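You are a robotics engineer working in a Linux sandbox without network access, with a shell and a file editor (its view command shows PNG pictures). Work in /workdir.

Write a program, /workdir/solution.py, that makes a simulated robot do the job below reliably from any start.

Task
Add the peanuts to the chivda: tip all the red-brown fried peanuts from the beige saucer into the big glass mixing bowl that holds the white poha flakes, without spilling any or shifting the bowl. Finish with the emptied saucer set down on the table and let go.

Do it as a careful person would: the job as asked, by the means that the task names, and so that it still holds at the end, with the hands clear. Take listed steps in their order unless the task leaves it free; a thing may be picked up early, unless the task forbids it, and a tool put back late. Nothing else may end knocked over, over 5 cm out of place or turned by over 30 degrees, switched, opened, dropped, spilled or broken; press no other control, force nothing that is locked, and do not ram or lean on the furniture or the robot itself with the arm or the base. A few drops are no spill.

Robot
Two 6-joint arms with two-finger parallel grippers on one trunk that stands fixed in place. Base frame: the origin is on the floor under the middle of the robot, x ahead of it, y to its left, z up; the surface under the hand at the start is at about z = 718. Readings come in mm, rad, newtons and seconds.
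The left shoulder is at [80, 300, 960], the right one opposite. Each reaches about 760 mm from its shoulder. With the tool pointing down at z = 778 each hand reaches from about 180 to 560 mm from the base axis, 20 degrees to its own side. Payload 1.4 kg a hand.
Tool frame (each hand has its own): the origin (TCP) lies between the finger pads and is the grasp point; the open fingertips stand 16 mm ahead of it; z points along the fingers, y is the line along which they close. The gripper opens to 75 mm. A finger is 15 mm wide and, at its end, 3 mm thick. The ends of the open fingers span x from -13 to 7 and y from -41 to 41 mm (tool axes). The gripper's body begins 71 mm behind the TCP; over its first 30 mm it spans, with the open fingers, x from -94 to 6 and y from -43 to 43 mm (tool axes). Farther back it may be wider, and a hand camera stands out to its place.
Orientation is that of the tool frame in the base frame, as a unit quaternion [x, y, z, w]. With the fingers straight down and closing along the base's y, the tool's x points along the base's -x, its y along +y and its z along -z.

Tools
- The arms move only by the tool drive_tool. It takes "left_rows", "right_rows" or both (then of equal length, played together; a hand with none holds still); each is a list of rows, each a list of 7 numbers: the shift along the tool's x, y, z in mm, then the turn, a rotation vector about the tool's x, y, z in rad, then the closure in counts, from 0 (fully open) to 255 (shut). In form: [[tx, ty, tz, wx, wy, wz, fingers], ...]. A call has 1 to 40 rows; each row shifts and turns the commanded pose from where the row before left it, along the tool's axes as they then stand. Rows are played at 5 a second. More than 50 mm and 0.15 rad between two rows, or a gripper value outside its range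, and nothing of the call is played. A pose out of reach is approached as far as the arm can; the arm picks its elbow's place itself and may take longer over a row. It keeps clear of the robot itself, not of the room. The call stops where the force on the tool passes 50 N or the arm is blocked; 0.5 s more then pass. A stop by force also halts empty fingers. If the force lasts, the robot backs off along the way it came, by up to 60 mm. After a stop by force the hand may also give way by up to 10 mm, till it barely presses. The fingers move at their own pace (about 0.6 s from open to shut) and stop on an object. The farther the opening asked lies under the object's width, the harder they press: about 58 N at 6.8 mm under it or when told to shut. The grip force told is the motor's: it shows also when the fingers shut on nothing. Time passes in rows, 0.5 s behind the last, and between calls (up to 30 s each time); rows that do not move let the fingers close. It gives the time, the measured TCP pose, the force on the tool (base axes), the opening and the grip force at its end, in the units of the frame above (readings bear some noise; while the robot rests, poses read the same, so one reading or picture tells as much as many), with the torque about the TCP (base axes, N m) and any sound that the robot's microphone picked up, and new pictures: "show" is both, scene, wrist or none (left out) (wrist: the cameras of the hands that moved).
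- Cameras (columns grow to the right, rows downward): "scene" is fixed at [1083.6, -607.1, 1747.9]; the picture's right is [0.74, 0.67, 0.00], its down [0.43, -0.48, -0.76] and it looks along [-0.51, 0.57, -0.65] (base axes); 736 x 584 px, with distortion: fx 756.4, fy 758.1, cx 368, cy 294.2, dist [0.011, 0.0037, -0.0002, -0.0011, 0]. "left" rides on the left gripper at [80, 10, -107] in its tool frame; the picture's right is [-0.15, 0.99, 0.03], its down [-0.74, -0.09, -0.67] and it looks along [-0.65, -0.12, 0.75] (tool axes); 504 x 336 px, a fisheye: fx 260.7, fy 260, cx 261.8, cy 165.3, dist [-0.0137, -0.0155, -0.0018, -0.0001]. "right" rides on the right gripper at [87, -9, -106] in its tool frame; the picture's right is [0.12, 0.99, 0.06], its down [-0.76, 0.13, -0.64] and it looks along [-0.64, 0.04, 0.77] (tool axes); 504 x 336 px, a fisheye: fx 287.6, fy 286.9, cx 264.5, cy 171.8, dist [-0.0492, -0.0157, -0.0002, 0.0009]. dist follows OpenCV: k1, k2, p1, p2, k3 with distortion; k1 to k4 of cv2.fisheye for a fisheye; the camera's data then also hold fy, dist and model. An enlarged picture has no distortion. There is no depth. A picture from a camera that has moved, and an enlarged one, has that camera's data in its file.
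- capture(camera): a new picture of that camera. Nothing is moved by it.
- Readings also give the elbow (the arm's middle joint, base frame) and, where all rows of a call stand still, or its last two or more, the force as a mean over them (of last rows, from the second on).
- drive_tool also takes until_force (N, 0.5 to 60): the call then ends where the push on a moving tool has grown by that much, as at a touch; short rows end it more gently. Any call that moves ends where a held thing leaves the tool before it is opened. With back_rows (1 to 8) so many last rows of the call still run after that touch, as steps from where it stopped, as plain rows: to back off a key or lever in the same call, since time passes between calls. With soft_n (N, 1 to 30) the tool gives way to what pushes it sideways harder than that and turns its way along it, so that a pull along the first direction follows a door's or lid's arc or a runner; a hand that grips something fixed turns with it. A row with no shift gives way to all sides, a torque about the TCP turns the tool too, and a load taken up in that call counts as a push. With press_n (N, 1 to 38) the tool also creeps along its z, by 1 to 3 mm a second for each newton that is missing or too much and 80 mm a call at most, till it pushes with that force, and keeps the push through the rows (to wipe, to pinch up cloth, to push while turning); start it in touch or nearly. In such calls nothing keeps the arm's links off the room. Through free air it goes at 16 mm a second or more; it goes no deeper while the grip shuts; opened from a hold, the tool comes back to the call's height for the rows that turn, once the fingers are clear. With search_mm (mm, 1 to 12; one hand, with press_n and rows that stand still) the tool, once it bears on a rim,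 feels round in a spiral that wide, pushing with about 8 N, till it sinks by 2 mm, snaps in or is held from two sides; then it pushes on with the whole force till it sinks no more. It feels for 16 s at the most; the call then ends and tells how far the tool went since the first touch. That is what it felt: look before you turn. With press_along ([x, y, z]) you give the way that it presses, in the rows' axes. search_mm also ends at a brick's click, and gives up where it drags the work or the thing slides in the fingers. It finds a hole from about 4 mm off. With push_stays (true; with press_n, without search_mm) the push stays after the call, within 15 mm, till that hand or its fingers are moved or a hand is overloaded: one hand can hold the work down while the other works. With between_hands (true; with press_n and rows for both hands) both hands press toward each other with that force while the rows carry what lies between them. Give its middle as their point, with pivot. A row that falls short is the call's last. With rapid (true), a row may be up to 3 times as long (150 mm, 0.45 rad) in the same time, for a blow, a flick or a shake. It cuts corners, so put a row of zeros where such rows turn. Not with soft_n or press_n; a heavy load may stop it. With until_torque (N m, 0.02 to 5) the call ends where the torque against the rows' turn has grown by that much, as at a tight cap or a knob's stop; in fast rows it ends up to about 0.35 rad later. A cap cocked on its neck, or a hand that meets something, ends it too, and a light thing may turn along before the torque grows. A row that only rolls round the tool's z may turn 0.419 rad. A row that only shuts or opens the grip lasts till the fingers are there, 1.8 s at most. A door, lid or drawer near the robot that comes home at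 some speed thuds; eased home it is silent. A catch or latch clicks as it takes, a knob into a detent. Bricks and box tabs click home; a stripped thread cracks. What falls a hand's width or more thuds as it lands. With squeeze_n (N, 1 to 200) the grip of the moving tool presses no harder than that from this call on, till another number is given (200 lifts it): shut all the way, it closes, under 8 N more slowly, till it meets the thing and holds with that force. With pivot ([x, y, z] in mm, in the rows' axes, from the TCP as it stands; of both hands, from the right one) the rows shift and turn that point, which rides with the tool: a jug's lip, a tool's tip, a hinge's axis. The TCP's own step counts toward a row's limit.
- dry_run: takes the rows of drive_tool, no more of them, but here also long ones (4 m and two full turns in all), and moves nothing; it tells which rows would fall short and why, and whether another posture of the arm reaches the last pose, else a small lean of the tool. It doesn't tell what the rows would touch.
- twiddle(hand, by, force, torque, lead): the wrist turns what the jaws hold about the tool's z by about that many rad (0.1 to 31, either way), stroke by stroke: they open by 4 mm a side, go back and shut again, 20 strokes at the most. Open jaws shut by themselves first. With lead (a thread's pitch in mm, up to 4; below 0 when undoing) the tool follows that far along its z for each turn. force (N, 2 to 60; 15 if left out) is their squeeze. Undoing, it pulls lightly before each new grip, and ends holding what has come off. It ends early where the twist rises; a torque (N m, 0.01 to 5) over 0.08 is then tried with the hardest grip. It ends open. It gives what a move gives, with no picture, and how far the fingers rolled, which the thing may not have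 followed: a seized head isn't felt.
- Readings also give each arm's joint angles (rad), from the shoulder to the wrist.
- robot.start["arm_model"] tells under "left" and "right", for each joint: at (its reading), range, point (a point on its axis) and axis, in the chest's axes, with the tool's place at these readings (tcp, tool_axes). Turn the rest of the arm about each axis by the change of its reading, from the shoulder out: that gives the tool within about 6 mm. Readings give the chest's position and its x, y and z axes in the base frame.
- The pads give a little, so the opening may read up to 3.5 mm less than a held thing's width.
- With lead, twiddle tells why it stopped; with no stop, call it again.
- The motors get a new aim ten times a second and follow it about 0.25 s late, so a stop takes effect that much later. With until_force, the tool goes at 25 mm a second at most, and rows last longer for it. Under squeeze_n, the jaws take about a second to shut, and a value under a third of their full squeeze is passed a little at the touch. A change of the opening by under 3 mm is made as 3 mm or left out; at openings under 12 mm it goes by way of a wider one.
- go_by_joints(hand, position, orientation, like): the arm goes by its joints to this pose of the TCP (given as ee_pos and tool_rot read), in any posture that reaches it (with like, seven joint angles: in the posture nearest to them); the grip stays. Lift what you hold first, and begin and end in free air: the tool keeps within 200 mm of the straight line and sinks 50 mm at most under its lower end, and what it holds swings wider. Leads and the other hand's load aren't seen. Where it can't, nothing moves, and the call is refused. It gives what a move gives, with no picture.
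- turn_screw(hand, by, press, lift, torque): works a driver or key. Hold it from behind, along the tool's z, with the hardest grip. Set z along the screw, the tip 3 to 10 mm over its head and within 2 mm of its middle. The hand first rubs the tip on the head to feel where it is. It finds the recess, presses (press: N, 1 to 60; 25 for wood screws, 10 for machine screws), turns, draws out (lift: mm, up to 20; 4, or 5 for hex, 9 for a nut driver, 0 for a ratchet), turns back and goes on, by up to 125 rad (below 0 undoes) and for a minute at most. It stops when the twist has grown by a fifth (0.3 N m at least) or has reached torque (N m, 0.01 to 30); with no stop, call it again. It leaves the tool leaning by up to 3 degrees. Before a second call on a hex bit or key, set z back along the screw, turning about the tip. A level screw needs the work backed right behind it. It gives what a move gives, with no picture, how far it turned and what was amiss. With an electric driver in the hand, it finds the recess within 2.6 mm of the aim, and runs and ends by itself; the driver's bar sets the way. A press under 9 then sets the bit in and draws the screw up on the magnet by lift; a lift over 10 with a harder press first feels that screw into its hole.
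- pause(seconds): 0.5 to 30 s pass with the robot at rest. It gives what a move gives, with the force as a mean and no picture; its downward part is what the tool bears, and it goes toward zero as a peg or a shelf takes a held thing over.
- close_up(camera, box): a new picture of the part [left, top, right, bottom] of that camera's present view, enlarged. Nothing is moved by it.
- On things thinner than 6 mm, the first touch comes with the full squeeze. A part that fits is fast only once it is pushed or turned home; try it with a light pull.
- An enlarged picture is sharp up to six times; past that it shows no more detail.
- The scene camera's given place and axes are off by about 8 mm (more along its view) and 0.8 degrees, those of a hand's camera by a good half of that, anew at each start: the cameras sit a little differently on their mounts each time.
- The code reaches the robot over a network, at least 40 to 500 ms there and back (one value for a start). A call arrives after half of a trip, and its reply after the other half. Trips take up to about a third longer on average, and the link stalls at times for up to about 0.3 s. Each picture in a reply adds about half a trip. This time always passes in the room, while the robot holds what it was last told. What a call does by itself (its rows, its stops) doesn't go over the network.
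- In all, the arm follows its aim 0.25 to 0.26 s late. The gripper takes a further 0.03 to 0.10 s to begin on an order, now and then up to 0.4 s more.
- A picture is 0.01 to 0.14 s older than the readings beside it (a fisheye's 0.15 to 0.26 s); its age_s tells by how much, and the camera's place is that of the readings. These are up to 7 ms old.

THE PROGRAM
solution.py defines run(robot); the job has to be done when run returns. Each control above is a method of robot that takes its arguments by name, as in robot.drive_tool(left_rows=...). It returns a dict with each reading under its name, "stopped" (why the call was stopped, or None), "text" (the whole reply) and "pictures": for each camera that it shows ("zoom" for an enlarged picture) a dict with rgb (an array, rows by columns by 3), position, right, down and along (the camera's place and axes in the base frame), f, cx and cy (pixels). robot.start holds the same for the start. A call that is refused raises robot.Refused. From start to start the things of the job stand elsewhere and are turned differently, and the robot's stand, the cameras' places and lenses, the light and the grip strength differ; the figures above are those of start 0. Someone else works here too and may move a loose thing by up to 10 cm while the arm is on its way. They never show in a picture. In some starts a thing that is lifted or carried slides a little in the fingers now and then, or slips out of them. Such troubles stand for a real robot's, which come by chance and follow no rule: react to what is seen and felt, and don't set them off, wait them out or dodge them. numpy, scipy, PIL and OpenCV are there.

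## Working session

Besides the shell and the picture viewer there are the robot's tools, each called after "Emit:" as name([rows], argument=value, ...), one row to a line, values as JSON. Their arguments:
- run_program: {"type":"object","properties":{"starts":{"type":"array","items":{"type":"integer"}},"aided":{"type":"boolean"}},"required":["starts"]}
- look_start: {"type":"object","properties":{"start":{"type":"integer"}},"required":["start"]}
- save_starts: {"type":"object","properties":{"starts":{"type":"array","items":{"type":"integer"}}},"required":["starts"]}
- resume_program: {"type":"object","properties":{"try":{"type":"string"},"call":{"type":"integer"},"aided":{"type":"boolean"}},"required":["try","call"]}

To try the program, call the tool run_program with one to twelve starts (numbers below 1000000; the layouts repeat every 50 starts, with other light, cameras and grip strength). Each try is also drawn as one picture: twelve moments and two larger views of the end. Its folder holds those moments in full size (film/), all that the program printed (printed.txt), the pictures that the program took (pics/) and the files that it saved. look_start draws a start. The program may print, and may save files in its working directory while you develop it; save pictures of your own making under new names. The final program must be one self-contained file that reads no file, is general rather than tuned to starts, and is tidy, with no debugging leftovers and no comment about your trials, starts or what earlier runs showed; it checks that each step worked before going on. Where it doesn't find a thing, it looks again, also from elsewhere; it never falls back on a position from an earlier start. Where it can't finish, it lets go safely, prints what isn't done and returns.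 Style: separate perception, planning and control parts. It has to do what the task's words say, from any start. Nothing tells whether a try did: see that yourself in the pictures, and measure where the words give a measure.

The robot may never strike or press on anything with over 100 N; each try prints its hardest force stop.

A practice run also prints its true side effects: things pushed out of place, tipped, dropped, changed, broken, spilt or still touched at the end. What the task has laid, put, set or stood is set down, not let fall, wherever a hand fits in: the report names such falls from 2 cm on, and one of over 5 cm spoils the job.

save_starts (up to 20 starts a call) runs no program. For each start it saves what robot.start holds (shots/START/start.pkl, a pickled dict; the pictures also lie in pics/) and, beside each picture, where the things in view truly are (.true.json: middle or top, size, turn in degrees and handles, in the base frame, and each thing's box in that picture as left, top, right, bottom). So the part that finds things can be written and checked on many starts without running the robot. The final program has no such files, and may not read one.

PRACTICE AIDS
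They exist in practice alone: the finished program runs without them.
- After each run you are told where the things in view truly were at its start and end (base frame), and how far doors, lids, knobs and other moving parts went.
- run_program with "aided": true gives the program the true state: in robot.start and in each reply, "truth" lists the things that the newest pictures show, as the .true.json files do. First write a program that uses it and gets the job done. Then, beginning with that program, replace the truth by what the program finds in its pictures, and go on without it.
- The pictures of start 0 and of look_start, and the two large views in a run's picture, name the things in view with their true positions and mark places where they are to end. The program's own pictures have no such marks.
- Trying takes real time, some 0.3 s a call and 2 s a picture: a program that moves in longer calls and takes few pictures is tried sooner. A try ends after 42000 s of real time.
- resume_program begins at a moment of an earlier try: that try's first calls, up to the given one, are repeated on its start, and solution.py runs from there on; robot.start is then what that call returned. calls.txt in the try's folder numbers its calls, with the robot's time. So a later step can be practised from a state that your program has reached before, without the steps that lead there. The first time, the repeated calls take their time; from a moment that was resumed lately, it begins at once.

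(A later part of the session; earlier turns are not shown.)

```bash
cd /workdir && cat src/c_belief.py src/d_plan.py
```

```text
Shot = namedtuple("Shot", "camera view joints")


class Belief:
    """Kalman filter over both rims (x, y, z, radius) and the errors of the cameras and the arms."""

    SCENE_ERRORS = [10.0] * 3 + [0.7 * DEG] * 3
    ARM_ERRORS = {"zero": np.array([1, 1.2, 1.5, 3, 3, 3]) * DEG, "shift": [8.0, 5.0, 5.0], "tilt": [0.8 * DEG] * 2,
                  "camera": [CAMERA_DOUBT] * 3 + [0.35 * DEG] * 3,
                  "play": np.array([0.25, 0.2, 0.25, 0.35, 0.35, 0.35]) * DEG}
    EDGE_ERROR = 3.0        # of one traced point; generous, since neighbours err alike
    GATE = 25.0

    def __init__(self, chains):
        self.chains, self.known = chains, set()
        blocks = {SAUCER: [1e3, 1e3, 3, 2.5], BOWL: [1e3, 1e3, 9, 3], "scene": self.SCENE_ERRORS}
        blocks.update({(hand, part): sigma for hand in HANDS for part, sigma in self.ARM_ERRORS.items()})
        ends = np.cumsum([len(sigma) for sigma in blocks.values()])
        self.at = {key: np.arange(end - len(sigma), end) for (key, sigma), end in zip(blocks.items(), ends)}
        self.x, table = np.zeros(ends[-1]), np.zeros(ends[-1])
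        for kind, radius in USUAL_RADIUS.items():
            self.x[self.at[kind][2:]] = USUAL_TABLE + HEIGHT[kind] * radius, radius
            table[self.at[kind][2]] = 35.0
        scale = 0.06 * self.x
        self.cov = np.diag(np.concatenate(list(blocks.values())) ** 2) + np.outer(scale, scale) + np.outer(table, table)

    def circle(self, kind, x=None):
        state = (self.x if x is None else x)[self.at[kind]]
        return Circle(state[:3], UP, state[3])

    def table(self):
        """The table's height, taken on the safe side."""
        saucer, z = self.circle(SAUCER), self.at[SAUCER][2]
        return saucer.centre[2] - HEIGHT[SAUCER] * saucer.radius + 1.5 * np.sqrt(self.cov[z, z])

    def chain(self, hand, x=None):
        """The arm as it truly stands for given joint readings."""
        zero, play, shift, tilt = ((self.x if x is None else x)[self.at[hand, part]]
                                   for part in ("zero", "play", "shift", "tilt"))
        return self.chains[hand].corrected(zero + play, shift, tilt)

    def view(self, shot, x=None):
        """A shot's view from where its camera truly is."""
        x = self.x if x is None else x
        position, rot = shot.view.position, shot.view.rot
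        if shot.camera == "scene":
            error = x[self.at["scene"]]
            return shot.view.seen_from(position + error[:3], turn(error[3:]) @ rot)
        error = x[self.at[shot.camera, "camera"]]
        read, true = self.chains[shot.camera].pose(shot.joints), self.chain(shot.camera, x).pose(shot.joints)
        return shot.view.seen_from(true[0] + true[1] @ ((position - read[0]) @ read[1] + error[:3]),
                                   true[1] @ turn(error[3:]) @ read[1].T @ rot)

    def arm_moved(self, hand, change):
        """The play in the joints is taken up anew as they turn."""
        play = self.at[hand, "play"]
        keep = np.ones(len(self.x))
        keep[play] = 0.8 * np.exp(-norm(change) / 0.5)
        self.x, self.cov = self.x * keep, self.cov * np.outer(keep, keep)
        self.cov[play, play] += (1 - keep[play] ** 2) * self.ARM_ERRORS["play"] ** 2

    def touched(self, kind):
        place = self.at[kind][:2]
        self.cov[place, place] += 3.0 ** 2

    def calibrate(self, shot, opening):
        """Learns where a hand's camera sits from the open fingers in its picture."""
        tool = self.chains[shot.camera].pose(shot.joints)
        shift = trace_fingers(shot.view, tool, opening)
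        if shift is None:
            return
        lever = FINGER_OUTLINE.mean(0) * [1, 0, 1] - (shot.view.position - tool[0]) @ tool[1]
        terms = np.zeros((3, len(self.x)))
        terms[:, self.at[shot.camera, "camera"]] = np.hstack([np.eye(3), np.cross(np.eye(3), lever).T])
        self.x, self.cov = kalman(self.x, self.cov, terms, shift - terms @ self.x, [0.6, 0.4, 1.0])

    def fused(self, kind, shot, sighting, drift):
        """(surprise, state, covariance) after a sighting, if the vessel may have moved by about drift."""
        place = self.at[kind][:2]
        keys = ["scene"] if shot.camera == "scene" else [(shot.camera, part) for part in self.ARM_ERRORS]
        used = np.concatenate([self.at[key] for key in [kind] + keys])
        cov, x = self.cov.copy(), self.x.copy()
        cov[place, place] += drift ** 2
        if drift:
            x[place] = sighting.circle.centre[:2]
        weight = norm(sighting.circle.centre - shot.view.position) / self.EDGE_ERROR

        def misses(x, circle=None):
            view = self.view(shot, x)
            return rim_misses(sighting.rays @ view.rot.T, view.position, circle or self.circle(kind, x)) * weight

        own = misses(self.x, sighting.circle)
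        for _ in range(4):
            error = misses(x)
            jacobian = np.zeros((len(error), len(x)))
            jacobian[:, used] = np.transpose([misses(x + step) - error for step in np.eye(len(x))[used] / 1e4]) * 1e4
            inverse = np.linalg.inv(jacobian @ cov @ jacobian.T + np.eye(len(error)))
            news = jacobian @ (x - self.x) - error
            gain = cov @ jacobian.T @ inverse
            x = self.x + gain @ news
        rest = np.eye(len(x)) - gain @ jacobian
        return news @ inverse @ news - own @ own, x, rest @ cov @ rest.T + gain @ gain.T

    def absorb(self, kind, shot, sightings):
        """Takes in the sighting that best fits the vessel, where it was or moved along the table, if any does."""
        options = []
        for sighting in sightings:
            for drift in (0.0, 60.0) if kind in self.known else (60.0,):
                surprise, x, cov = self.fused(kind, shot, sighting, drift)
                reach = min(norm((self.circle(kind, x).centre - chain.base)[:2]) for chain in self.chains.values())
                if surprise < self.GATE and reach < 950:
                    options.append((surprise + 12 * bool(drift) - 30 * sighting.share * sighting.clarity ** 2, x, cov))
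        if options:
            _, self.x, self.cov = min(options, key=lambda option: option[0])
            self.known.add(kind)
        return bool(options)

    @staticmethod
    def convincing(view, kind, sighting):
        if sighting.share < 0.3:
            return sighting.share > 0.16 and sighting.clarity > 0.85
        return sighting.clarity > 0.65 and likeness(view, kind, sighting.circle) > 0.15

    def locate(self, kind, shot):
        """Looks for a standing vessel in a shot. Tells whether it was seen."""
        view, guess = self.view(shot), self.circle(kind)
        lean = 0.015
        if shot.camera != "scene":
            wrist = self.at[shot.camera, "zero"][3:]
            lean = 0.03 + np.sqrt(self.cov[wrist, wrist].mean())
            return self.absorb(kind, shot, search_rim(view, kind, guess, 1200, lean))
        sightings = [trace_rim(view, kind, circles_near(guess, lean), np.zeros(5), 9)]
        if sightings[0].clarity < 0.9 or sightings[0].share < 0.45:
            sightings += search_rim(view, kind, guess, 160, lean)
        return self.absorb(kind, shot, [s for s in sightings if self.convincing(view, kind, s)])


# ======================================================================================
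# Planning
# ======================================================================================

WALL = 45 * DEG     # slope of the saucer's wall
BITE = 0.0          # how far past the saucer's edge the TCP goes; any deeper, the fingertips pinch peanuts
PAD = 6.0           # how far the middle of the pads lies beside the TCP, away from the camera
INSET = 2.2         # how far the middle of the wall lies inside the traced edge
NEAR = 30.0         # how far back from the grip the fingers are lined up with the wall
LIFT = 20.0         # how high over its place the saucer is held to be looked at
HOVER = (55.0, 35.0)                                # how far back and up from the grip the approach begins
CAMERA = np.array([83.0, 0.0, -106.0])              # about where a hand's camera sits, in the tool frame
FREE_SIGHT = unit(np.array([-0.47, 0.0, 0.88]))     # and where it looks past the fingers

# The tipping motion: tilt of the saucer, height of its lip over the bowl's rim, how far the lip stays
# short of the bowl's middle along the pouring direction, and how much it matters that it is there.
TILTS = np.arange(0, 150, 10) * DEG
LIP_HEIGHT = np.interp(TILTS / DEG, [0, 20, 40, 60, 90, 120, 140], [64, 42, 24, 12, 6, 12, 24])
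LIP_BACK = np.interp(TILTS / DEG, [0, 20, 40, 60, 140], [-30, -10, 10, 16, 2])
LIP_WEIGHT = np.interp(TILTS / DEG, [0, 20, 50], [0.02, 0.1, 1.0])

# To the fingers the wall is a ring of flats: their number, the opening (mm) on the middle of one,
# and how much wider that is toward the corner, where the squeeze bears on a wedge.
FLATS, FLAT_OPENING = 16, 3.85
WEDGE = np.array([0, 1.5, 3, 5, 7.5, 11.25]) * DEG, [0, 0.1, 0.5, 1.2, 1.55, 1.7]

Hold = namedtuple("Hold", "side centre rot")           # the saucer's pose in the tool frame
Pour = namedtuple("Pour", "cost directions shorts lips")
Grip = namedtuple("Grip", "cost heading")


def usual_hold(side, radius):
    """The saucer pinched by its wall, with the camera to the left (side 1) or right (side -1).

    The saucer's frame lies in the middle of its rim, with x away from the fingers and z up.
    """
    z = np.array([np.cos(WALL), 0, -np.sin(WALL)])
    x = np.array([0.0, side, 0])
    rot = np.array([x, np.cross(z, x), z])
    return Hold(side, rot @ [radius, 0, 0] - [PAD, side * INSET, BITE], rot)


def tool_pose(hold, centre, rot):
    """The tool pose that puts a held saucer at this centre and rotation."""
    tool = rot @ hold.rot.T
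    return centre - tool @ hold.centre, tool


def backed_off(pose, back, rise=0.0):
    return pose[0] - back * pose[1][..., 2] + rise * UP, pose[1]


def bowl_gap(points, bowl):
    """Distance of points from the bowl's wall and from the board under it."""
    flat = np.stack([norm((points - bowl.centre)[..., :2]) - bowl.radius, points[..., 2] - bowl.centre[2]], -1)
    wall = segment_gap(flat, np.zeros(2), np.array([-0.2, -0.8]) * bowl.radius)
    return np.minimum(wall - BEAD * bowl.radius, flat[..., 1] + bowl.radius)


def shortfall(value, wanted, scale):
    return (np.maximum(wanted - value, 0) / scale) ** 2


def strain(chain, q):
    """Cost of postures near the joints' limits or near a stretched elbow."""
    return shortfall(chain.margin(q), 0.18, 0.04) + shortfall(q[..., 2] - chain.KINK, 0.5, 0.25)


def fit_joints(chain, poses, point=np.zeros(3)):
    """Joints for tool poses. Where these lie past a joint's limit, a point of the tool frame keeps its place best."""
    def errors(q, position, rot):
        reached, turned = chain.pose(q)
        return np.r_[reached - position + (turned - rot) @ point, 80 * rotvec_of(turned @ rot.T)]

    bounds = chain.low + 0.03, chain.high - 0.03
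    exact = chain.solve(poses)
    q = np.clip(exact, *bounds)
    for i in np.ndindex(q.shape[:-1]):
        if np.any(q[i] != exact[i]):
            q[i] = least_squares(errors, q[i], bounds=bounds, args=(poses[0][i], poses[1][i]), ftol=1e-4).x
    return q


def pour_poses(side, radius, bowl, stage, direction, short, lip):
    """Saucer poses (centre, rotation) at stages of the tipping, which may lie between those of TILTS.

    It pours along direction, displaced by short, over the point of its rim that is lip away from the fingers.
    """
    tilt, height, back = (np.interp(stage, np.arange(len(TILTS)), table) for table in (TILTS, LIP_HEIGHT, LIP_BACK))
    tipped = about(2, direction) @ about(1, tilt)
    aim = bowl.centre + short + height[..., None] * UP - back[..., None] * heading(direction)
    return aim - radius * tipped[..., 0], tipped @ about(2, side * (lip - np.pi))


def cheapest_path(costs, axes):
    """Cheapest run through a grid of costs for each stage, where a step costs its squared length on the axes."""
    totals = [costs[0]]
    for cost in costs[1:]:
        total = totals[-1]
        for i, axis in enumerate(axes):
            total = np.moveaxis((np.moveaxis(total, i, -1)[..., None, :] + (axis[:, None] - axis) ** 2).min(-1), -1, i)
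        totals.append(total + cost)
    path, steps = [], 0
    for total in totals[::-1]:
        path.insert(0, np.unravel_index(np.argmin(total + steps), total.shape))
        steps = sum((grid - grid[path[0]]) ** 2 for grid in np.meshgrid(*axes, indexing="ij"))
    return totals[-1].min(), np.array(path)


def plan_pour(chain, hold, radius, bowl):
    """The best way to tip the saucer sideways over the bowl, with the hand clear of it and on its near side."""
    outward = bearing(bowl.centre - chain.base)
    directions = outward + hold.side * np.arange(48, 180, 8) * DEG
    shorts = np.array([0.0, 8, 16, 24, 33, 44, 56, 70, 90])
    lips = np.arange(76, 175, 8) * DEG
    stage, direction, short, lip = np.ix_(np.arange(len(TILTS)), directions, shorts, lips)
    centre, rot = pour_poses(hold.side, radius, bowl, stage, direction, -short[..., None] * heading(outward), lip)
    tool = tool_pose(hold, centre, rot)
    balls = placed(tool, HAND_BALLS[:, :3])
    hand_gap = (bowl_gap(balls, bowl) - HAND_BALLS[:, 3]).min(-1)
    saucer_gap = bowl_gap(placed((centre, rot[..., :1, :, :]), saucer_shell(radius)), bowl).min(-1)
    sideways = abs((balls - bowl.centre) @ heading(outward + np.pi / 2)).max(-1)
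    costs = (strain(chain, chain.solve(tool)) + shortfall(hand_gap, 30, 6) + shortfall(saucer_gap, 18, 4)
             + LIP_WEIGHT[stage] * (short / 14) ** 2 + shortfall(-sideways, -110, 35)
             + shortfall(lip, 100 * DEG, 40 * DEG))
    cost, path = cheapest_path(costs, [directions / (22 * DEG), shorts / 28, lips / (22 * DEG)])
    return Pour(cost, directions[path[:, 0]], -shorts[path[:, 1], None] * heading(outward), lips[path[:, 2]])


def pour_path(pour, hold, radius, bowl, stages):
    """Tool poses at the given stages of a planned pour."""
    def at(values):
        return np.interp(stages, np.arange(len(TILTS)), gaussian_filter1d(values, 0.6, mode="nearest"))

    short = np.stack([at(column) for column in pour.shorts.T], -1)
    return tool_pose(hold, *pour_poses(hold.side, radius, bowl, stages, at(pour.directions), short, at(pour.lips)))


def trunk_gap(chain, q):
    """Distance of the hand from its own upper arm and from the beam that carries the arms."""
    balls = placed(chain.pose(q), HAND_BALLS[:, :3])
    beam = norm(np.maximum(abs(balls - [30, 0, chain.base[2] - 110]) - [100, abs(chain.base[1]) + 100, 45], 0))
    links = chain.links(q)
    own = segment_gap(balls, links[..., :1, :] - 40 * UP, links[..., 1:2, :]) - 45
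    return (np.minimum(beam, own) - HAND_BALLS[:, 3]).min(-1)


def headroom(chain, q, table, bowl):
    """How far the hand is above the low things on the table, the bowl and the tall things behind that."""
    balls = placed(chain.pose(q), HAND_BALLS[:, :3])
    offset = balls - bowl.centre
    tops = table + 40 + ramp(norm(offset[..., :2]), bowl.radius + 110, bowl.radius + 50) * (bowl.centre[2] - table - 30)
    tops = np.maximum(tops, table + 230 * ramp(offset @ heading(bearing(bowl.centre - chain.base)), -110, -30))
    return (balls[..., 2] - HAND_BALLS[:, 3] - tops).min(-1)


def grip_costs(chain, hold, saucer, headings):
    """How ill it suits the arm to pinch the saucer's wall from each of these headings."""
    swing = hold.side * wrap(headings - bearing(saucer.centre - chain.base))
    grip = tool_pose(hold, saucer.centre, about(2, headings))
    costs = ((swing - 15 * DEG) / (40 * DEG)) ** 2
    for back, rise in ((0, 0), (NEAR, 0), HOVER, (0, 80)):
        q = chain.solve(backed_off(grip, back, rise))
        costs = costs + strain(chain, q) + shortfall(trunk_gap(chain, q), 50, 10)
    return costs


def plan_grip(chain, hold, saucer):
    """The best heading from which to pinch the saucer's wall."""
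    headings = bearing(saucer.centre - chain.base) + hold.side * np.arange(-40, 135, 5) * DEG
    costs = grip_costs(chain, hold, saucer, headings)
    return Grip(costs.min(), headings[costs.argmin()])


def choose_flat(chain, hold, saucer, flat):
    """The heading of this flat of the wall, or of one next to it where that suits the arm much better."""
    steps = np.array([0, -1, 1])
    headings = flat + steps * 2 * np.pi / FLATS
    return headings[np.argmin(grip_costs(chain, hold, saucer, headings) + 1.5 * abs(steps))]


def plan_seat(angles, openings):
    """From the openings felt at angles round the rim: how far round from the last the pads would lie flat (0: there)."""
    def wedge(offset):
        return np.interp(abs(wrap(offset * FLATS)) / FLATS, *WEDGE)

    steps = np.linspace(-np.pi, np.pi, 60, endpoint=False) / FLATS
    step, bias, slop, angle = np.ix_(steps, np.linspace(-0.9, 0.9, 19), np.linspace(-1.5, 1.5, 7) * DEG, angles - angles[-1])
    excess = wedge(angle + slop - step)
    fits = np.exp(-0.5 * ((FLAT_OPENING + bias + excess - openings) / 0.18) ** 2) + 0.01
    odds = fits[..., -1:] * fits[..., :-1].mean(2, keepdims=True).prod(3, keepdims=True) * np.exp(-0.5 * (bias / 0.3) ** 2)
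    if np.sum(odds * excess[..., -1:]) < 0.3 * odds.sum():
        return 0.0
    return steps[np.argmin(np.minimum(wedge(steps[:, None] - steps), 0.8) @ odds.sum((1, 2, 3)))]


def plan_look(chain, target, table, bowl, roll=0.0):
    """Joints at which the hand's camera looks down at a point, past the fingers."""
    lean, distance = (a.ravel() for a in np.meshgrid(np.arange(110, 215, 5) * DEG, np.arange(230, 500, 20)))
    rot = about(2, bearing(target - chain.base)) @ about(1, lean) @ about(2, roll)
    sight = rot @ FREE_SIGHT
    q = chain.solve((target - rot @ CAMERA - distance[:, None] * sight, rot))
    cost = (strain(chain, q) + shortfall(trunk_gap(chain, q), 70, 10) + shortfall(headroom(chain, q, table, bowl), 65, 8)
            + ((distance - 250) / 100) ** 2 + shortfall(-sight[:, 2], 0.9, 0.15))
    return q[cost.argmin()]


def plan_travel(chain, start, end, table, bowl):
    """A joint path for the empty hand, arched as far as needed to clear what stands on the table."""
    t = np.linspace(0, 1, 30)[:, None]
    position, rot = chain.pose(start + t * (end - start))
    arches = np.array([0.0, 25, 50, 80, 120])
    paths = chain.solve((position + arches[:, None, None] * np.sin(np.pi * t) * UP, rot))
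    paths = np.clip(paths, chain.low, chain.high)
    costs = shortfall(headroom(chain, paths, table, bowl), 45, 15) + shortfall(trunk_gap(chain, paths), 50, 10)
    return paths[np.argmin(costs.sum(1) + arches / 10)]


def rest_posture(yaw):
    """Folded up, with the hand high and pointing down."""
    return np.array([yaw, -0.1, 1.45, 1.3, 0.0, 0.0])


def plan_parking(chain, targets, other_base, camera):
    """A rest posture that leaves the other arm its way to the targets and the fixed camera its view."""
    yaws = np.arange(-20, 85, 10) * DEG
    q = np.array([rest_posture(chain.outward * yaw) for yaw in yaws])
    points = np.concatenate([chain.links(q)[:, 1:], placed(chain.pose(q), HAND_BALLS[[0, -1], :3])], 1)
    cost = (yaws / (60 * DEG)) ** 2
    for target in targets:
        cost += shortfall(segment_gap(points[..., :2], other_base[:2], target[:2]).min(1), 300, 25)
        cost += shortfall(segment_gap(points, camera, target).min(1), 170, 60)
    return q[cost.argmin()]


def plan_carry(chain, hold, start, end):
    """Tool poses that take the level saucer between two poses, moving sideways only at the greater height."""
    t = np.linspace(0, 1, 40)
    first, last = start[0] - chain.base, end[0] - chain.base
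    rising = last[2] > first[2]
    upward = np.sin(np.pi / 2 * ramp(t, 0, 0.5)) if rising else 1 - np.sin(np.pi / 2 * ramp(t, 1, 0.5))
    onward = (1 - np.cos(np.pi * (ramp(t, 0.1, 1) if rising else ramp(t, 0, 0.9)))) / 2
    reach = norm(first[:2]) + onward * (norm(last[:2]) - norm(first[:2]))
    centre = reach[:, None] * heading(bearing(first) + onward * wrap(bearing(last) - bearing(first)))
    centre[:, 2] = first[2] + upward * (last[2] - first[2])
    return tool_pose(hold, chain.base + centre, turn(onward[:, None] * rotvec_of(end[1] @ start[1].T)) @ start[1])


def choose_hand(chains, saucer, bowl):
    """(cost, hand, side) of the best way to do the job with any of these arms."""
    options = []
    for hand, chain in chains.items():
        for side in (1, -1):
            hold = usual_hold(side, saucer.radius)
            cost = plan_grip(chain, hold, saucer).cost + plan_pour(chain, hold, saucer.radius, bowl).cost
            options.append((cost, hand, side))
    return min(options)
```

```bash
cd /workdir && cat src/e_control.py; cat dev/wrap.py; cat build.sh
```

```text
# ======================================================================================
# Control
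# ======================================================================================

FULL_OPENING = 75.0
ROWS_A_SECOND, ROWS_A_CALL, ROW_SHIFT, ROW_TURN = 5, 40, 48.0, 0.145

Pace = namedtuple("Pace", "speed spin")     # mm/s and rad/s at the most
BRISK, STEADY, SLOW = Pace(200.0, 0.68), Pace(110.0, 0.4), Pace(35.0, 0.2)


class Setback(Exception):
    """A step did not work; the message says what was seen or felt."""


class Arm:
    """Plays joint paths on one arm. It aims ahead by the lag that friction and a load cause, and learns that lag."""

    FRICTION = np.array([0.18, 0.48, 0.33, 0.4, 0.35, 0.25]) * DEG
    STIFFNESS = np.array([80.0, 80, 80, 14, 14, 14])     # N m/rad

    def __init__(self, robot, hand):
        self.robot, self.hand, self.chain = robot, hand, Chain(hand, robot.start)
        self.joints, self.opening = self.state(robot.start)
        self.aim, self.sense, self.asked_opening = self.joints, np.zeros(6), FULL_OPENING
        self.load, self.load_point = 0.0, np.zeros(3)
        # What is learnt: each joint's lag beyond the usual friction, and the weight (N) of a full load.
        self.model = np.r_[np.zeros(6), 2.4]
        self.cov = np.diag(np.r_[[0.3 * DEG] * 6, 0.6] ** 2)

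    def state(self, reply):
        return self.chain.joints(reply[self.hand + "_joint angles"]), reply[self.hand + "_opening"]

    def lag_terms(self, q):
        sag = self.load * self.chain.levers(q, self.load_point) / self.STIFFNESS
        return np.column_stack([np.eye(6), -sag])

    def lag(self, q):
        return self.sense * self.FRICTION + self.lag_terms(q) @ self.model

    def learn(self):
        news = self.aim - self.joints - self.lag(self.joints)
        self.cov += np.diag(np.r_[[0.1 * DEG] * 6, 0.12 * self.load] ** 2)
        self.model, self.cov = kalman(self.model, self.cov, self.lag_terms(self.joints), news, 0.2 * DEG)

    def rows_to(self, aim, opening):
        """Rows that take the commanded pose on to these joints."""
        start, end = self.chain.pose(self.aim), self.chain.pose(aim)
        shift, twist = (end[0] - start[0]) @ start[1], rotvec_of(start[1].T @ end[1])
        count = int(max(norm(shift) / ROW_SHIFT, norm(twist) / ROW_TURN)) + 1
        self.aim, self.asked_opening = aim, opening
        closure = 255 * (1 - opening / FULL_OPENING)
        return [np.r_[shift @ turn(i * twist / count) / count, twist / count, closure].tolist() for i in range(count)]

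    def play(self, rows, **options):
        for first in range(0, len(rows), ROWS_A_CALL):
            reply = self.robot.drive_tool(**{self.hand + "_rows": rows[first:first + ROWS_A_CALL]}, **options)
            self.joints, self.opening = self.state(reply)
            if reply["stopped"]:
                self.aim, self.sense = self.joints, np.zeros(6)
                self.cov[:6, :6] += np.eye(6) * DEG ** 2
                raise Setback(f"the {self.hand} arm was stopped: {reply['stopped']}")

    def follow(self, path, pace, load=None, free=True):
        """Eases along a joint path from where the arm is, while its share of the load changes to the given one."""
        path = path + np.linspace(1, 0, len(path))[:, None] * (self.joints - path[0])
        position, rot = self.chain.pose(path)
        turns = np.maximum(norm(rotvec_of(rot[1:] @ np.swapaxes(rot[:-1], 1, 2))), abs(np.diff(path, axis=0)).max(1) / 1.5)
        times = np.r_[0, np.cumsum(np.maximum(norm(np.diff(position, axis=0)) / pace.speed, turns / pace.spin) + 1e-6)]
        load_from, load_to = self.load, self.load if load is None else load
        count = 3 + int(ROWS_A_SECOND * np.pi / 2 * max(times[-1], abs(load_to - load_from)))
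        rows, last = [], self.joints
        for share in (1 - np.cos(np.pi * np.arange(1, count + 1) / count)) / 2:
            q = np.array([np.interp(share * times[-1], times, column) for column in path.T])
            self.sense = np.clip(self.sense + (q - last) / (0.06 * DEG), -1, 1)
            self.load, last = load_from + share * (load_to - load_from), q
            rows += self.rows_to(np.clip(q + self.lag(q), self.chain.low, self.chain.high), self.asked_opening)
        self.play(rows + self.rows_to(self.aim, self.asked_opening))
        if free:
            self.learn()

    def grip(self, opening, **options):
        self.play(2 * self.rows_to(self.aim, opening), **options)

    def wait(self, seconds):
        self.joints, self.opening = self.state(self.robot.pause(seconds=seconds))




# ---------------- development wrapper ----------------
import pickle, traceback, time as _time
np.set_printoptions(suppress=True, precision=1, linewidth=220)
_SA, _BO = 'saucer of fried peanuts', 'glass mixing bowl'
_S = dict(truth={}, t=0, n=0)
class _Rec:
    def __init__(s, robot):
        s._r, s.start, s.Refused, s.log = robot, robot.start, robot.Refused, []
        s._note('start', {}, robot.start)
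    def _note(s, name, kw, r):
        d = dict(r)
        d['pictures'] = {c: {k: v for k, v in p.items() if k != 'rgb'} for c, p in (r.get('pictures') or {}).items()}
        s.log.append((name, kw, d)); _S['n'] = len(s.log) - 1
        for t in r.get('truth') or []: _S['truth'][t['name']] = t
        if 't' in r: _S['t'] = r['t']; _S['last'] = d
    def __getattr__(s, name):
        def call(**kw):
            r = getattr(s._r, name)(**kw); s._note(name, kw, r); return r
        return call
def _p(*a): print(f"[{_S['n']:3d} {_S['t']:5.1f}]", *a)
def _tr(name):
    t = _S['truth'].get(name)
    return None if t is None else (np.array([*t['centre'][:2], t['foot_top_z'][1]], float), t.get('tilt', 0), np.array(t['centre'], float))
def _patch():
    o_move, o_sees, o_hold, o_grip, o_abs, o_th, o_pa = Job.move, Job.sees, Job.check_hold, Arm.grip, Belief.fused, trace_rim, peanut_area
    def move(s, path, pace, **how):
        o_move(s, path, pace, **how); a = s.arm
        _p('move', a.hand[0], 'err', a.chain.pose(a.joints)[0] - a.chain.pose(path[-1])[0], 'dq', (a.joints - path[-1]) / DEG, 'q', (a.joints / DEG).round(), 'W %.2f' % a.model[-1], 'f', _S['last'][a.hand + '_contact_force'], 'op', a.opening)
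    F = []
    def fused(s, kind, shot, g, drift):
        r = o_abs(s, kind, shot, g, drift); F.append('(%.2f %.2f d%d s%.1f)' % (g.share, g.clarity, drift, r[0])); return r
    def sees(s, kind, shot):
        F.clear(); T.clear(); ok = o_sees(s, kind, shot); t = _tr(_SA if kind == SAUCER else _BO); c = s.belief.circle(kind)
        _p('sees', kind, shot.camera, ok, c.centre, 'r %.1f' % c.radius, '' if t is None else c.centre - t[0], ' '.join(F[:4]) or T[:1]); return ok
    T = []
    def trace(*a):
        g = o_th(*a); T.append('%.2f/%.2f' % (g.share, g.clarity)); return g
    def check_hold(s, *a):
        r = o_hold(s, *a); u = usual_hold(s.side, s.saucer.radius); t = _tr(_SA); c, R = s.held
        tcp = ([-PAD, 0, 0] - s.hold.centre) @ s.hold.rot; tcp[0] = -norm(tcp[:2])
        _p('hold', 'bite', np.array([(tcp[0] + s.saucer.radius) * .71 - tcp[2] * .71, (tcp[0] + s.saucer.radius) * .71 + tcp[2] * .71]), 'cx %.1f' % s.hold.centre[0], 'rot', rotvec_of(s.hold.rot @ u.rot.T) / DEG, 'op', s.arm.opening, 'tilt %.1f' % (np.arccos(R[2, 2]) / DEG),
           '' if t is None else f'true {t[1]} err {c - .19 * s.saucer.radius * R[:, 2] - t[2]}', lipinfo(s, t, R)); return r
    def lipinfo(s, t, R):
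        b = _tr(_BO)
        if t is None or b is None or not s.tipping: return ''
        r = s.saucer.radius; n = R[:, 2]; c = t[2] + .19 * r * n; d = unit(n * [1, 1, 0]); down = unit(-UP + n * n[2])
        bowl = Circle(b[0] - 3 * UP, UP, s.bowl.radius); lip = c + r * down - bowl.centre
        balls = placed(s.tool, HAND_BALLS[:, :3]) + c - s.held[0]
        return 'lip %s gap %.0f hand %.0f' % (np.array([lip @ d, lip @ np.cross(UP, d), lip[2]]).round(), bowl_gap(placed((c, R), saucer_shell(r, 48)), bowl).min(), (bowl_gap(balls, bowl) - HAND_BALLS[:, 3]).min())
    def grip(s, o, **k):
        o_grip(s, o, **k); _p('grip', o, s.opening, _S['last'][s.hand + '_gripper_force'])
    o_seat = plan_seat
    def ps(a, o):
        r = o_seat(a, o); t = _S['truth'].get(_SA)
        _p('seat', o[-1], 'step %.1f' % (r / DEG), 'off %.1f' % ((a[-1] / DEG - t['yaw']) % 22.5 - 11.25) if t else ''); return r
    globals()['plan_seat'] = ps
    def pa(*a):
        r = o_pa(*a); _p('peanut area', r); return r
    Job.move, Job.sees, Job.check_hold, Arm.grip, Belief.fused = move, sees, check_hold, grip, fused
    globals()['trace_rim'] = trace; globals()['peanut_area'] = pa
    for name in ('survey', 'prepare', 'approach', 'line_up', 'level', 'put_back', 'let_go', 'check_result'):
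        def mk(o, name):
            def f(s, *a):
                _p('==', name, s.arm.hand, s.side, 'zero', s.belief.x[s.belief.at[s.arm.hand, 'zero']] / DEG, 'cam', s.belief.x[s.belief.at[s.arm.hand, 'camera']][:3], 'F', s.arm.model[:6] / DEG * 10); return o(s, *a)
            return f
        if hasattr(Job, name): setattr(Job, name, mk(getattr(Job, name), name))
_patch()
_run = run
def run(robot):
    _S.update(truth={}, t=0, n=0)
    rec = _Rec(robot)
    try: _run(rec)
    except Exception: print(traceback.format_exc())
    if not (type(robot).__name__ == 'Replay'): pickle.dump(rec.log, open('log.pkl', 'wb'))
    print(' ' * 3000 * (not (type(robot).__name__ == 'Replay')) + 'end', _S['t'])
#!/bin/bash
cd /workdir && cat src/a_head.py src/b_see.py src/c_belief.py src/d_plan.py src/e_control.py src/f_job.py > tmp/sol.py
cat tmp/sol.py dev/wrap.py > tmp/soldev.py
if [ "$1" = final ]; then cp tmp/sol.py solution.py; else cp tmp/soldev.py solution.py; fi
python3 -c "import ast;ast.parse(open('/workdir/solution.py').read())"
```

```bash
cd /workdir && cat src/f_job.py
```

```text
# ======================================================================================
# The job
# ======================================================================================

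ATTEMPTS, POURS, REGRIPS, PINCHES = 9, 3, 2, 7
AJAR = 15.0                     # the opening for going over the saucer's edge and along its wall
WALL_OPENING = (1.5, 8.0)       # what the opening reads with that wall, and nothing else, between the pads
FIRST_TOUCH, FEELING, SQUEEZE = 6.0, 30.0, 200.0    # N; built up in steps, so that the jaws do not jolt the peanuts out
SLIDE_LIMIT = 7.0               # how far the saucer may slide out before it is taken anew
PEANUT_AREA = 10.0              # mm2; a small part of one peanut
AIMING_STAGES, POURING_STAGES = (2, 4, 4), (6, 7.5, 9, 10.5, 12, 14)

# By about how much the saucer shifts and turns in the tool frame, as it is gripped and as it is carried.
GRIP_DOUBT = np.array([3, 2.5, 5, 2.5 * DEG, 4 * DEG, 5 * DEG])
SLIDE_DOUBT = np.array([2, 0.7, 4, 2 * DEG, 8 * DEG, 3 * DEG])

Tipping = namedtuple("Tipping", "plan bowl stage")


class Job:
    def __init__(self, robot):
        self.robot = robot
        self.arms = {hand: Arm(robot, hand) for hand in HANDS}
        self.belief = self.blank_belief()
        self.arm, self.side = self.arms[HANDS[0]], 1
        self.hold = None        # the saucer's pose in the fingers, while it is held
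        self.home = None        # its pose where it stood on the table
        self.tipping = None     # the pour under way, while it is over the bowl
        self.emptied, self.dropped, self.pours, self.regrips = False, False, 0, 0

    def blank_belief(self):
        return Belief({hand: arm.chain for hand, arm in self.arms.items()})

    @property
    def chain(self):
        return self.belief.chain(self.arm.hand)

    @property
    def tool(self):
        return self.chain.pose(self.arm.joints)

    @property
    def saucer(self):
        return self.belief.circle(SAUCER)

    @property
    def bowl(self):
        return self.belief.circle(BOWL)

    @property
    def planned_hold(self):
        return usual_hold(self.side, self.saucer.radius)

    @property
    def held(self):
        """The pose of the saucer in the hand, in the base frame."""
        position, rot = self.tool
        return position + rot @ self.hold.centre, rot @ self.hold.rot

    # ---- Looking ----

    def shoot(self, camera):
        """A new shot, in which what the robot hides is masked."""
        raw = View(self.robot.capture(camera=camera)["pictures"][camera])
        shot = Shot(camera, raw, self.arm.joints)
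        if camera != "scene" and self.arm.asked_opening == FULL_OPENING:
            self.belief.calibrate(shot, self.arm.opening)
        view = without_fingers(self.belief.view(shot), self.tool, self.arm.opening)
        if camera == "scene":
            for hand, arm in self.arms.items():
                view = without_arm(view, self.belief.chain(hand), arm.joints)
        return shot._replace(view=view.seen_from(raw.position, raw.rot))

    def sees(self, kind, shot):
        if self.hold:
            view = self.belief.view(shot).without(placed(self.held, saucer_shell(1.04 * self.saucer.radius)))
            shot = shot._replace(view=view.seen_from(shot.view.position, shot.view.rot))
        return self.belief.locate(kind, shot)

    def finds_both(self, camera):
        shot = self.shoot(camera)
        for kind in (BOWL, SAUCER):
            self.sees(kind, shot)
        return self.belief.known == {BOWL, SAUCER}

    def check_hold(self, doubt=SLIDE_DOUBT):
        """Makes sure that the saucer is still in the fingers, and measures how it lies there."""
        if self.arm.opening < WALL_OPENING[0]:
            raise Setback("the saucer has left the fingers")
        shot = self.shoot(self.arm.hand)
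        self.hold = trace_held(self.belief.view(shot), self.tool, self.hold, self.saucer.radius, doubt)
        self.arm.load_point = self.hold.centre - 0.22 * self.saucer.radius * self.hold.rot[:, 2]
        return shot

    def check_empty(self, view, rim):
        self.emptied = peanut_area(view, rim) < PEANUT_AREA
        if not self.emptied:
            raise Setback("peanuts are left in the saucer")

    # ---- Moving ----

    def move(self, path, pace, **how):
        before = self.arm.joints
        self.arm.follow(path, pace, **how)
        self.belief.arm_moved(self.arm.hand, self.arm.joints - before)

    def move_straight(self, pose, pace, **how):
        self.move(fit_joints(self.chain, straight(self.tool, pose)), pace, **how)

    def travel(self, joints):
        """Takes the empty hand up from the table and on to a posture."""
        table, bowl = self.belief.table(), self.bowl
        rise = min(70 - headroom(self.chain, self.arm.joints, table, bowl), 120)
        if rise > 30:
            self.move_straight(backed_off(self.tool, 0, rise), STEADY)
        if abs(joints - self.arm.joints).max() > 2 * DEG:
            self.move(plan_travel(self.chain, self.arm.joints, joints, table, bowl), BRISK)

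    def look_at(self, target, roll=0.0):
        self.travel(plan_look(self.chain, target, self.belief.table(), self.bowl, roll))

    def park(self):
        other = next(arm for arm in self.arms.values() if arm is not self.arm)
        camera = np.array(self.robot.start["pictures"]["scene"]["position"], float)
        self.travel(plan_parking(self.chain, [self.saucer.centre, self.bowl.centre], other.chain.base, camera))

    def carry(self, pose):
        self.move(fit_joints(self.chain, plan_carry(self.chain, self.hold, self.held, pose), self.hold.centre), STEADY)

    def tip_to(self, goal, pace, arch=0.0):
        plan, bowl, stage = self.tipping
        t = np.linspace(0, 1, 25)
        poses = pour_path(plan, self.hold, self.saucer.radius, bowl, stage + t * (goal - stage))
        poses = backed_off(poses, 0, arch * np.sin(np.pi * t)[:, None])
        lip = self.hold.centre + self.hold.rot @ heading(self.side * (np.pi - plan.lips[int(goal)])) * self.saucer.radius
        self.move(fit_joints(self.chain, poses, lip), pace)
        self.tipping = Tipping(plan, bowl, goal)

    # ---- Steps ----

    def survey(self):
        """Finds both vessels: with the fixed camera, then with the arms out of its way, then with the hands' cameras."""
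        if self.finds_both("scene"):
            return
        for yaw in (10 * DEG, 70 * DEG):
            for self.arm in self.arms.values():
                self.travel(rest_posture(self.arm.chain.outward * yaw))
            if self.finds_both("scene"):
                return
        for self.arm in self.arms.values():
            chain = self.arm.chain
            for yaw, distance in ((70, 400), (35, 400), (0, 550), (-25, 550), (-45, 400)):
                spot = chain.base + distance * heading(chain.outward * yaw * DEG)
                self.look_at(np.r_[spot[:2], self.belief.table() + 100])
                if self.finds_both(self.arm.hand):
                    return
            self.travel(rest_posture(chain.outward * 70 * DEG))
        missing = " and the ".join(sorted({BOWL, SAUCER} - self.belief.known))
        self.belief = self.blank_belief()
        raise Setback(f"the {missing} could not be found")

    def inspect(self, kind):
        """Measures a vessel from close by. Gives the shot that shows it."""
        for roll in (0.0, 50 * DEG, -50 * DEG):
            self.look_at(self.belief.circle(kind).centre, roll)
            shot = self.shoot(self.arm.hand)
            if self.sees(kind, shot):
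                return shot
            self.sees(kind, self.shoot("scene"))
        self.park()
        self.belief = self.blank_belief()
        raise Setback(f"the hand's camera does not show the {kind} where it was seen")

    def prepare(self):
        """Picks the hand for the job, parks the other, and measures the vessels."""
        self.survey()
        _, hand, _ = choose_hand({hand: self.belief.chain(hand) for hand in HANDS}, self.saucer, self.bowl)
        self.arm = self.arms[HANDS[1 - HANDS.index(hand)]]
        self.park()
        self.arm = self.arms[hand]
        self.finds_both("scene")
        for kind in (BOWL, SAUCER):
            self.inspect(kind)
        _, _, self.side = choose_hand({hand: self.chain}, self.saucer, self.bowl)

    def approach(self):
        """Brings the fingers over the saucer's edge, by sight. Gives the heading of the grip."""
        direction = plan_grip(self.chain, self.planned_hold, self.saucer).heading
        self.arm.grip(AJAR)
        self.travel(fit_joints(self.chain, backed_off(self.grip_pose(direction), HOVER[0], HOVER[1] + 40)))
        self.steer(direction, *HOVER, tolerance=8.0)
        self.steer(direction, NEAR)
        return direction

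    def steer(self, direction, back=0.0, rise=0.0, tolerance=2.0):
        """Takes the hand to a place back and up from the grip, and corrects it by what its camera shows."""
        for _ in range(3):
            self.move_straight(backed_off(self.grip_pose(direction), back, rise), STEADY if rise else SLOW)
            if not self.sees(SAUCER, self.shoot(self.arm.hand)):
                raise Setback("the saucer was lost from sight on the way to it")
            miss = norm(backed_off(self.grip_pose(direction), back, rise)[0] - self.tool[0])
            if miss > 5 * tolerance:
                raise Setback("the saucer is no longer where it was")
            if miss < tolerance:
                return

    def grip_pose(self, direction):
        return tool_pose(self.planned_hold, self.saucer.centre, about(2, direction))

    def pinch(self, direction):
        self.steer(direction)
        self.arm.grip(0.0, squeeze_n=FIRST_TOUCH)
        self.arm.grip(0.0, squeeze_n=FEELING)
        self.belief.touched(SAUCER)
        if not WALL_OPENING[0] < self.arm.opening < WALL_OPENING[1]:
            raise Setback(f"the fingers closed to {self.arm.opening:.1f} mm, which is not the saucer's wall")

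    def seat(self, direction):
        """Pinches the wall at places along the rim till the pads lie flat on it. Gives the heading of that grip."""
        def angles():
            pads = placed(self.chain.pose(np.array(postures)), np.array([[-PAD, 0, 0]]))[:, 0]
            return bearing(self.saucer.centre - pads)

        postures, openings = [], []
        while True:
            self.pinch(direction)
            postures.append(self.arm.joints)
            openings.append(self.arm.opening)
            step = plan_seat(angles(), openings)
            if not step:
                self.arm.grip(0.0, squeeze_n=SQUEEZE)
            if not step or len(openings) == PINCHES:
                return direction
            self.arm.grip(AJAR)
            self.sees(SAUCER, self.shoot(self.arm.hand))
            direction = choose_flat(self.chain, self.planned_hold, self.saucer, angles()[-1] + step)

    def pick_up(self):
        """Pinches the saucer's wall, takes up its weight and lifts it clear of the table."""
        direction = self.seat(self.approach())
        self.hold, self.home = self.planned_hold, (self.saucer.centre, about(2, direction))
        self.check_hold(GRIP_DOUBT)
        first_hold = self.hold
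        self.move_straight(backed_off(self.tool, 0, 4), SLOW, load=1.0, free=False)
        self.move_straight(tool_pose(self.hold, self.home[0] + LIFT * UP, self.home[1]), SLOW)
        self.check_hold()
        slid = self.hold.centre[2] - first_hold.centre[2]
        if slid > SLIDE_LIMIT and self.regrips < REGRIPS:
            self.regrips += 1
            self.put_back()
            raise Setback(f"the saucer slid by {slid:.0f} mm in the fingers")

    def line_up(self):
        """Takes the saucer over the bowl and tips it so far that nothing rolls out yet, keeping an eye on the bowl."""
        plan = plan_pour(self.chain, self.hold, self.saucer.radius, self.bowl)
        position, rot = pour_path(plan, self.hold, self.saucer.radius, self.bowl, np.zeros(()))
        self.carry((position + rot @ self.hold.centre, rot @ self.hold.rot))
        self.tipping, seen = Tipping(plan, self.bowl, 0), False
        for stage in AIMING_STAGES:
            shot = self.check_hold()
            seen |= self.sees(BOWL, shot) or self.sees(BOWL, self.shoot("scene"))
            if norm(self.bowl.centre - self.tipping.bowl.centre) > 15:
                raise Setback("the bowl is no longer where it was")
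            self.tipping = self.tipping._replace(bowl=self.bowl)
            self.tip_to(stage, STEADY)
        if not seen:
            self.put_back()
            raise Setback("the bowl was not seen under the saucer")

    def pour(self):
        """Tips the saucer out, levels it and looks into it."""
        self.line_up()
        for stage in POURING_STAGES:
            self.check_hold()
            self.tip_to(stage, SLOW)
        self.arm.wait(1.5)
        self.emptied, self.pours = True, self.pours + 1
        self.level()
        view = self.belief.view(self.check_hold())
        if self.pours < POURS:
            centre, rot = self.held
            self.check_empty(view, Circle(centre, rot[:, 2], self.saucer.radius))

    def level(self):
        if self.tipping and self.tipping.stage:
            self.tip_to(0, BRISK if self.emptied else STEADY, arch=20.0)
        self.tipping = None

    def put_back(self):
        """Sets the saucer down where it stood."""
        self.level()
        centre, rot = self.home
        self.carry((centre + LIFT * UP, rot))
        self.check_hold()
        self.move_straight(tool_pose(self.hold, centre, rot), SLOW, free=False)
        self.move_straight(tool_pose(self.hold, centre - 1.5 * UP, rot), SLOW, load=0.0, free=False)
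        self.let_go()

    def let_go(self):
        """Opens the fingers a little and draws them back along themselves."""
        self.hold = self.tipping = None
        self.arm.grip(AJAR)
        self.move_straight(backed_off(self.tool, HOVER[0]), SLOW, load=0.0)
        self.move_straight(backed_off(self.tool, 0, 50), STEADY)
        self.arm.grip(FULL_OPENING)

    def check_result(self):
        """Makes sure that the saucer stands on the table and is empty."""
        if not self.belief.known:
            self.survey()
        view = self.belief.view(self.inspect(SAUCER))
        self.check_empty(view, self.saucer)

    def recover(self):
        """Leaves the saucer level in the hand, or else the hand open and clear of it."""
        if self.hold and self.arm.opening > WALL_OPENING[0]:
            self.level()
        elif self.arm.asked_opening < FULL_OPENING:
            self.dropped |= self.hold is not None
            self.let_go()

    def attempt(self):
        """Does what is left of the job."""
        self.recover()
        if not self.emptied:
            if not self.hold:
                self.prepare()
                self.pick_up()
            self.pour()
        if self.hold:
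            self.put_back()
        self.check_result()
        self.park()

    def give_up(self):
        self.recover()
        if self.hold:
            self.put_back()
        self.park()


def succeeds(robot, action, attempts):
    for _ in range(attempts):
        try:
            action()
            return True
        except (Setback, robot.Refused) as trouble:
            print("Setback:", trouble)
    return False


def run(robot):
    job = Job(robot)
    if succeeds(robot, job.attempt, ATTEMPTS):
        print("Done: the saucer was tipped out over the bowl and stands empty on the table.")
    else:
        succeeds(robot, job.give_up, 3)
        print("Not done:", "the saucer is not seen on the table." if job.emptied else "the peanuts are not all in the bowl.")
    if job.dropped:
        print("The saucer slipped out of the fingers on the way; peanuts may have been spilt.")
```

```bash
cd /workdir && cat dev/griptest.py; cat tmp/sm.py; cat tmp/sub.py; ls runs | tail -5; ls runs/050*; python3 tmp/sm.py 050
```

```text
def _run(robot):
    job = Job(robot); job.prepare(); o = globals()['plan_grip']
    try:
      for dh in (0, 14, -10, 7, 20):
        globals()['plan_grip'] = lambda *a: (lambda g: g._replace(heading=g.heading + job.side * dh * DEG))(o(*a))
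        try:
            direction = job.approach(); c0 = _tr(_SA)[2]; p0 = job.tool[0]
            job.arm.grip(NARROW, squeeze_n=FIRST_TOUCH); op = job.arm.opening; push = (job.tool[0] - p0) @ job.tool[1][:, 1] * job.side
            job.move_straight(job.grip_pose(direction), SLOW, free=False); e = (job.tool[0] - job.grip_pose(direction)[0]) @ job.tool[1] * [1, job.side, 1]
            job.shoot(job.arm.hand); c1 = _tr(_SA)[2]
            job.arm.grip(0.0); job.arm.grip(0.0, squeeze_n=SQUEEZE)
            job.hold = usual_hold(job.side, job.saucer.radius); job.check_hold(GRIP_DOUBT)
            tcp = ([-PAD, 0, 0] - job.hold.centre) @ job.hold.rot
            print('G', _S['n'], 'op', op, job.arm.opening, 'push %.1f' % push, 'err', e, 'drag %.0f' % ((c1 - c0) @ heading(direction)), 'tilt', _tr(_SA)[1], 'bite %.0f' % ((job.saucer.radius - norm(tcp[:2]) - tcp[2]) * .71))
        except Setback as e: print('G Setback', e)
        job.hold = None; job.arm.grip(NARROW + 4); job.move_straight(backed_off(job.tool, HOVER[0]), SLOW, load=0.0)
    finally: globals()['plan_grip'] = o
# one-line summaries of runs
import sys,re,glob
for d in sys.argv[1:]:
  for f in sorted(glob.glob(f'/workdir/runs/{d}*/printed.txt')):
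    t=open(f).read();L=t.split('\n');num=lambda s:[float(x) for x in s.split()]
    H=[l for l in L if '] hold ' in l]
    print('*',f.split('/')[-2],*re.findall(r'== approach (\w+ -?1)',t),t.split()[-1],'s',[l[:110] for l in L if re.search('Setback|Error|Not done',l)] or '','' if 'Done' in t else 'NOT DONE','area',[x[:5] for x in re.findall(r'peanut area (\S+)',t)])
    print('   seat',*re.findall(r'\] seat (\S+)',t),'off',*re.findall(r' off (\S+)',t))
    if not H: continue
    k=L.index(H[0]);m=[l for l in L[:k] if ' move ' in l][-1]
    print('   in',re.search(r'err (\[.*?\])',m)[1],'rot',re.search(r'rot (\[.*?\])',H[0])[1],re.search(r'tilt \S+',H[0])[0],'| bite',*['%.0f'%num(re.search(r'bite \[(.*?)\]',l)[1])[0] for l in H],'| cx',*['%.0f'%float(re.search(r'cx (\S+)',l)[1]) for l in H if 'cx' in l],'| op',*dict.fromkeys(re.search(r'op (\S+)',l)[1] for l in H))
    P=[(num(m[1]),float(m[2]),float(m[3]),float(re.search(r'tilt (\S+)',l)[1])) for l in H for m in [re.search(r'lip \[(.*?)\] gap (\S+) hand (\S+)',l)] if m]
    if P and '-' not in sys.argv: print('   lip',*['(%.0f %.0f %.0f)'%tuple(p[0]) for p in P if p[3]>50][::2],'gap',min(p[1] for p in P),'hand',min(p[2] for p in P),'bowl',''.join(c[0].upper() if o=='True' else c[0] for c,o in re.findall(r'sees bowl (\w+) (\w+)',t)))
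def sub(f,*pairs):
    f='/workdir/'+f;s=open(f).read()
    for a,b in pairs:
        assert a in s,(f,a)
        s=s.replace(a,b)
    open(f,'w').write(s)
050_start31
050_start34
050_start40
050_start45
050_start8
runs/050_start16:
calls.txt
film
film.png
log.pkl
pics
printed.txt
solution.py

runs/050_start28:
calls.txt
film
film.png
log.pkl
pics
printed.txt
solution.py

runs/050_start30:
calls.txt
film
film.png
log.pkl
pics
printed.txt
solution.py

runs/050_start31:
calls.txt
film
film.png
log.pkl
pics
printed.txt
solution.py

runs/050_start34:
calls.txt
film
film.png
log.pkl
pics
printed.txt
solution.py

runs/050_start40:
calls.txt
film
film.png
log.pkl
pics
printed.txt
solution.py

runs/050_start45:
calls.txt
film
film.png
log.pkl
pics
printed.txt
solution.py

runs/050_start8:
calls.txt
film
film.png
log.pkl
pics
printed.txt
solution.py
* 050_start16 right 1 130.7 s   area ['0.0', '0.0']
   seat 4.3 off 2.3
   in [ 0.4  0.1 -0.5] rot [-2.1  1.4  1.4] tilt 2.7 | bite 0 0 -6 -8 -10 -11 -11 -13 -13 -13 -11 -15 -12 | cx -5 -5 -4 -1 0 -2 -2 -0 -0 -0 1 1 3 | op 4.1 3.4 3.1
   lip (-3 12 14) (-0 4 18) (5 2 28) gap 33.0 hand 60.0 bowl SSRRRR
* 050_start28 left -1 150.0 s   area ['0.0', '0.0']
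   seat 5.2 5.9 4.1 off 0.8 -8.1 4.1
   in [ 1.  -0.9  0.8] rot [ 2.   3.6 -3.6] tilt 5.4 | bite -4 -4 -3 -3 -6 -6 -6 -6 -6 -6 -6 -11 -11 | cx -6 -6 -6 -6 -5 -2 -6 -6 -6 -6 -6 -4 -2 | op 4.1 3.7
   lip (-14 -4 2) (-18 -9 3) (-12 -12 20) gap 26.0 hand 41.0 bowl SSLLLL
* 050_start30 right 1 121.0 s   area ['0.0', '0.0']
   seat 3.9 off -1.8
   in [ 1.5 -0.  -0.4] rot [-1.6  0.5  0.5] tilt 2.0 | bite -3 -3 -3 -0 -1 -3 -2 -2 -2 -2 -4 -4 -4 | cx -7 -7 -7 -6 -8 -8 -8 -8 -8 -8 -7 -7 -7 | op 3.5
   lip (-11 4 12) (-7 2 5) (-2 5 12) gap 29.0 hand 37.0 bowl SSRRRR
* 050_start31 right 1 left -1 left -1 left -1 481.4 s ['Setback: the right arm was stopped: stopped in row 5 (right hand): the held thing left the tool; the commanded', "Setback: the hand's camera does not show the saucer where it was seen", "Setback: the hand's camera does not show the saucer where it was seen", 'Setback: the saucer was lost from sight on the way to it', "Setback: the hand's camera does not show the saucer where it was seen", 'Setback: the saucer was lost from sight on the way to it', 'Setback: the saucer was lost from sight on the way to it', "Setback: the hand's camera does not show the saucer where it was seen", "Setback: the hand's camera does not show the saucer where it was seen", 'Not done: the peanuts are not all in the bowl.'] NOT DONE area []
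   seat 5.0 4.0 off 4.4 -1.2
   in [-0.  -0.4 -0. ] rot [-1.6  0.4  0.4] tilt 1.7 | bite -0 -5 -14 -9 | cx -6 -8 -4 -4 | op 4.0 3.6 3.3
   lip gap 4.0 hand 32.0 bowl SSRRrSSSLSSSlSLSSSlSLSSLSSSlSLSSLSSLSSSlSL
* 050_start34 right -1 153.4 s   area ['0.0', '0.0']
   seat 4.6 4.3 off -3.3 1.1
   in [-0.5  0.3  0.5] rot [ 1.8  0.1 -0.1] tilt 2.1 | bite 0 0 -1 -1 0 -0 1 0 1 1 -1 -1 1 | cx -7 -7 -8 -8 -8 -6 -7 -6 -6 -6 -8 -8 -5 | op 4.0
   lip (-12 0 3) (-8 2 6) (-5 3 9) gap 29.0 hand 49.0 bowl SSRRRR
* 050_start40 right 1 123.3 s   area ['0.0', '0.0']
   seat 3.5 off 0.5
   in [3.3 0.5 1.1] rot [-1.5 -0.1 -0.1] tilt 1.6 | bite -1 -2 -2 -3 -8 -8 -8 -8 -8 -6 -6 -7 -7 | cx -3 -2 -2 -4 -2 -5 -5 -5 -4 -4 -4 -5 -5 | op 3.5
   lip (-19 2 8) (-16 3 7) (-8 3 9) gap 20.0 hand 37.0 bowl SSRRRR
* 050_start45 left -1 124.6 s   area ['0.0', '0.0']
   seat 4.2 off 1.9
   in [ 0.6 -0.1  0.2] rot [ 1.6  0.7 -0.7] tilt 1.9 | bite -0 -0 -0 -0 -2 -2 -2 -6 -7 -7 -7 -7 -7 | cx -6 -6 -6 -6 -6 -6 -6 -8 -8 -8 -8 -8 -8 | op 4.0
   lip (-13 -5 6) (-6 -6 5) (-4 -8 12) gap 30.0 hand 50.0 bowl SSLLLL
* 050_start8 left -1 167.5 s   area ['0.0', '0.0']
   seat 5.1 5.1 4.1 off -8.4 7.3 1.5
   in [-0.9 -0.4  0.3] rot [ 2.   0.5 -0.5] tilt 2.2 | bite -1 -1 -3 -4 -3 -3 -3 -6 -6 -6 -6 -6 -2 | cx -7 -7 -8 -8 -8 -8 -8 -9 -9 -9 -9 -9 -8 | op 3.7
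   lip (-12 -8 15) (-7 -10 -0) (2 -10 7) gap 28.0 hand 46.0 bowl SSLLLL
```

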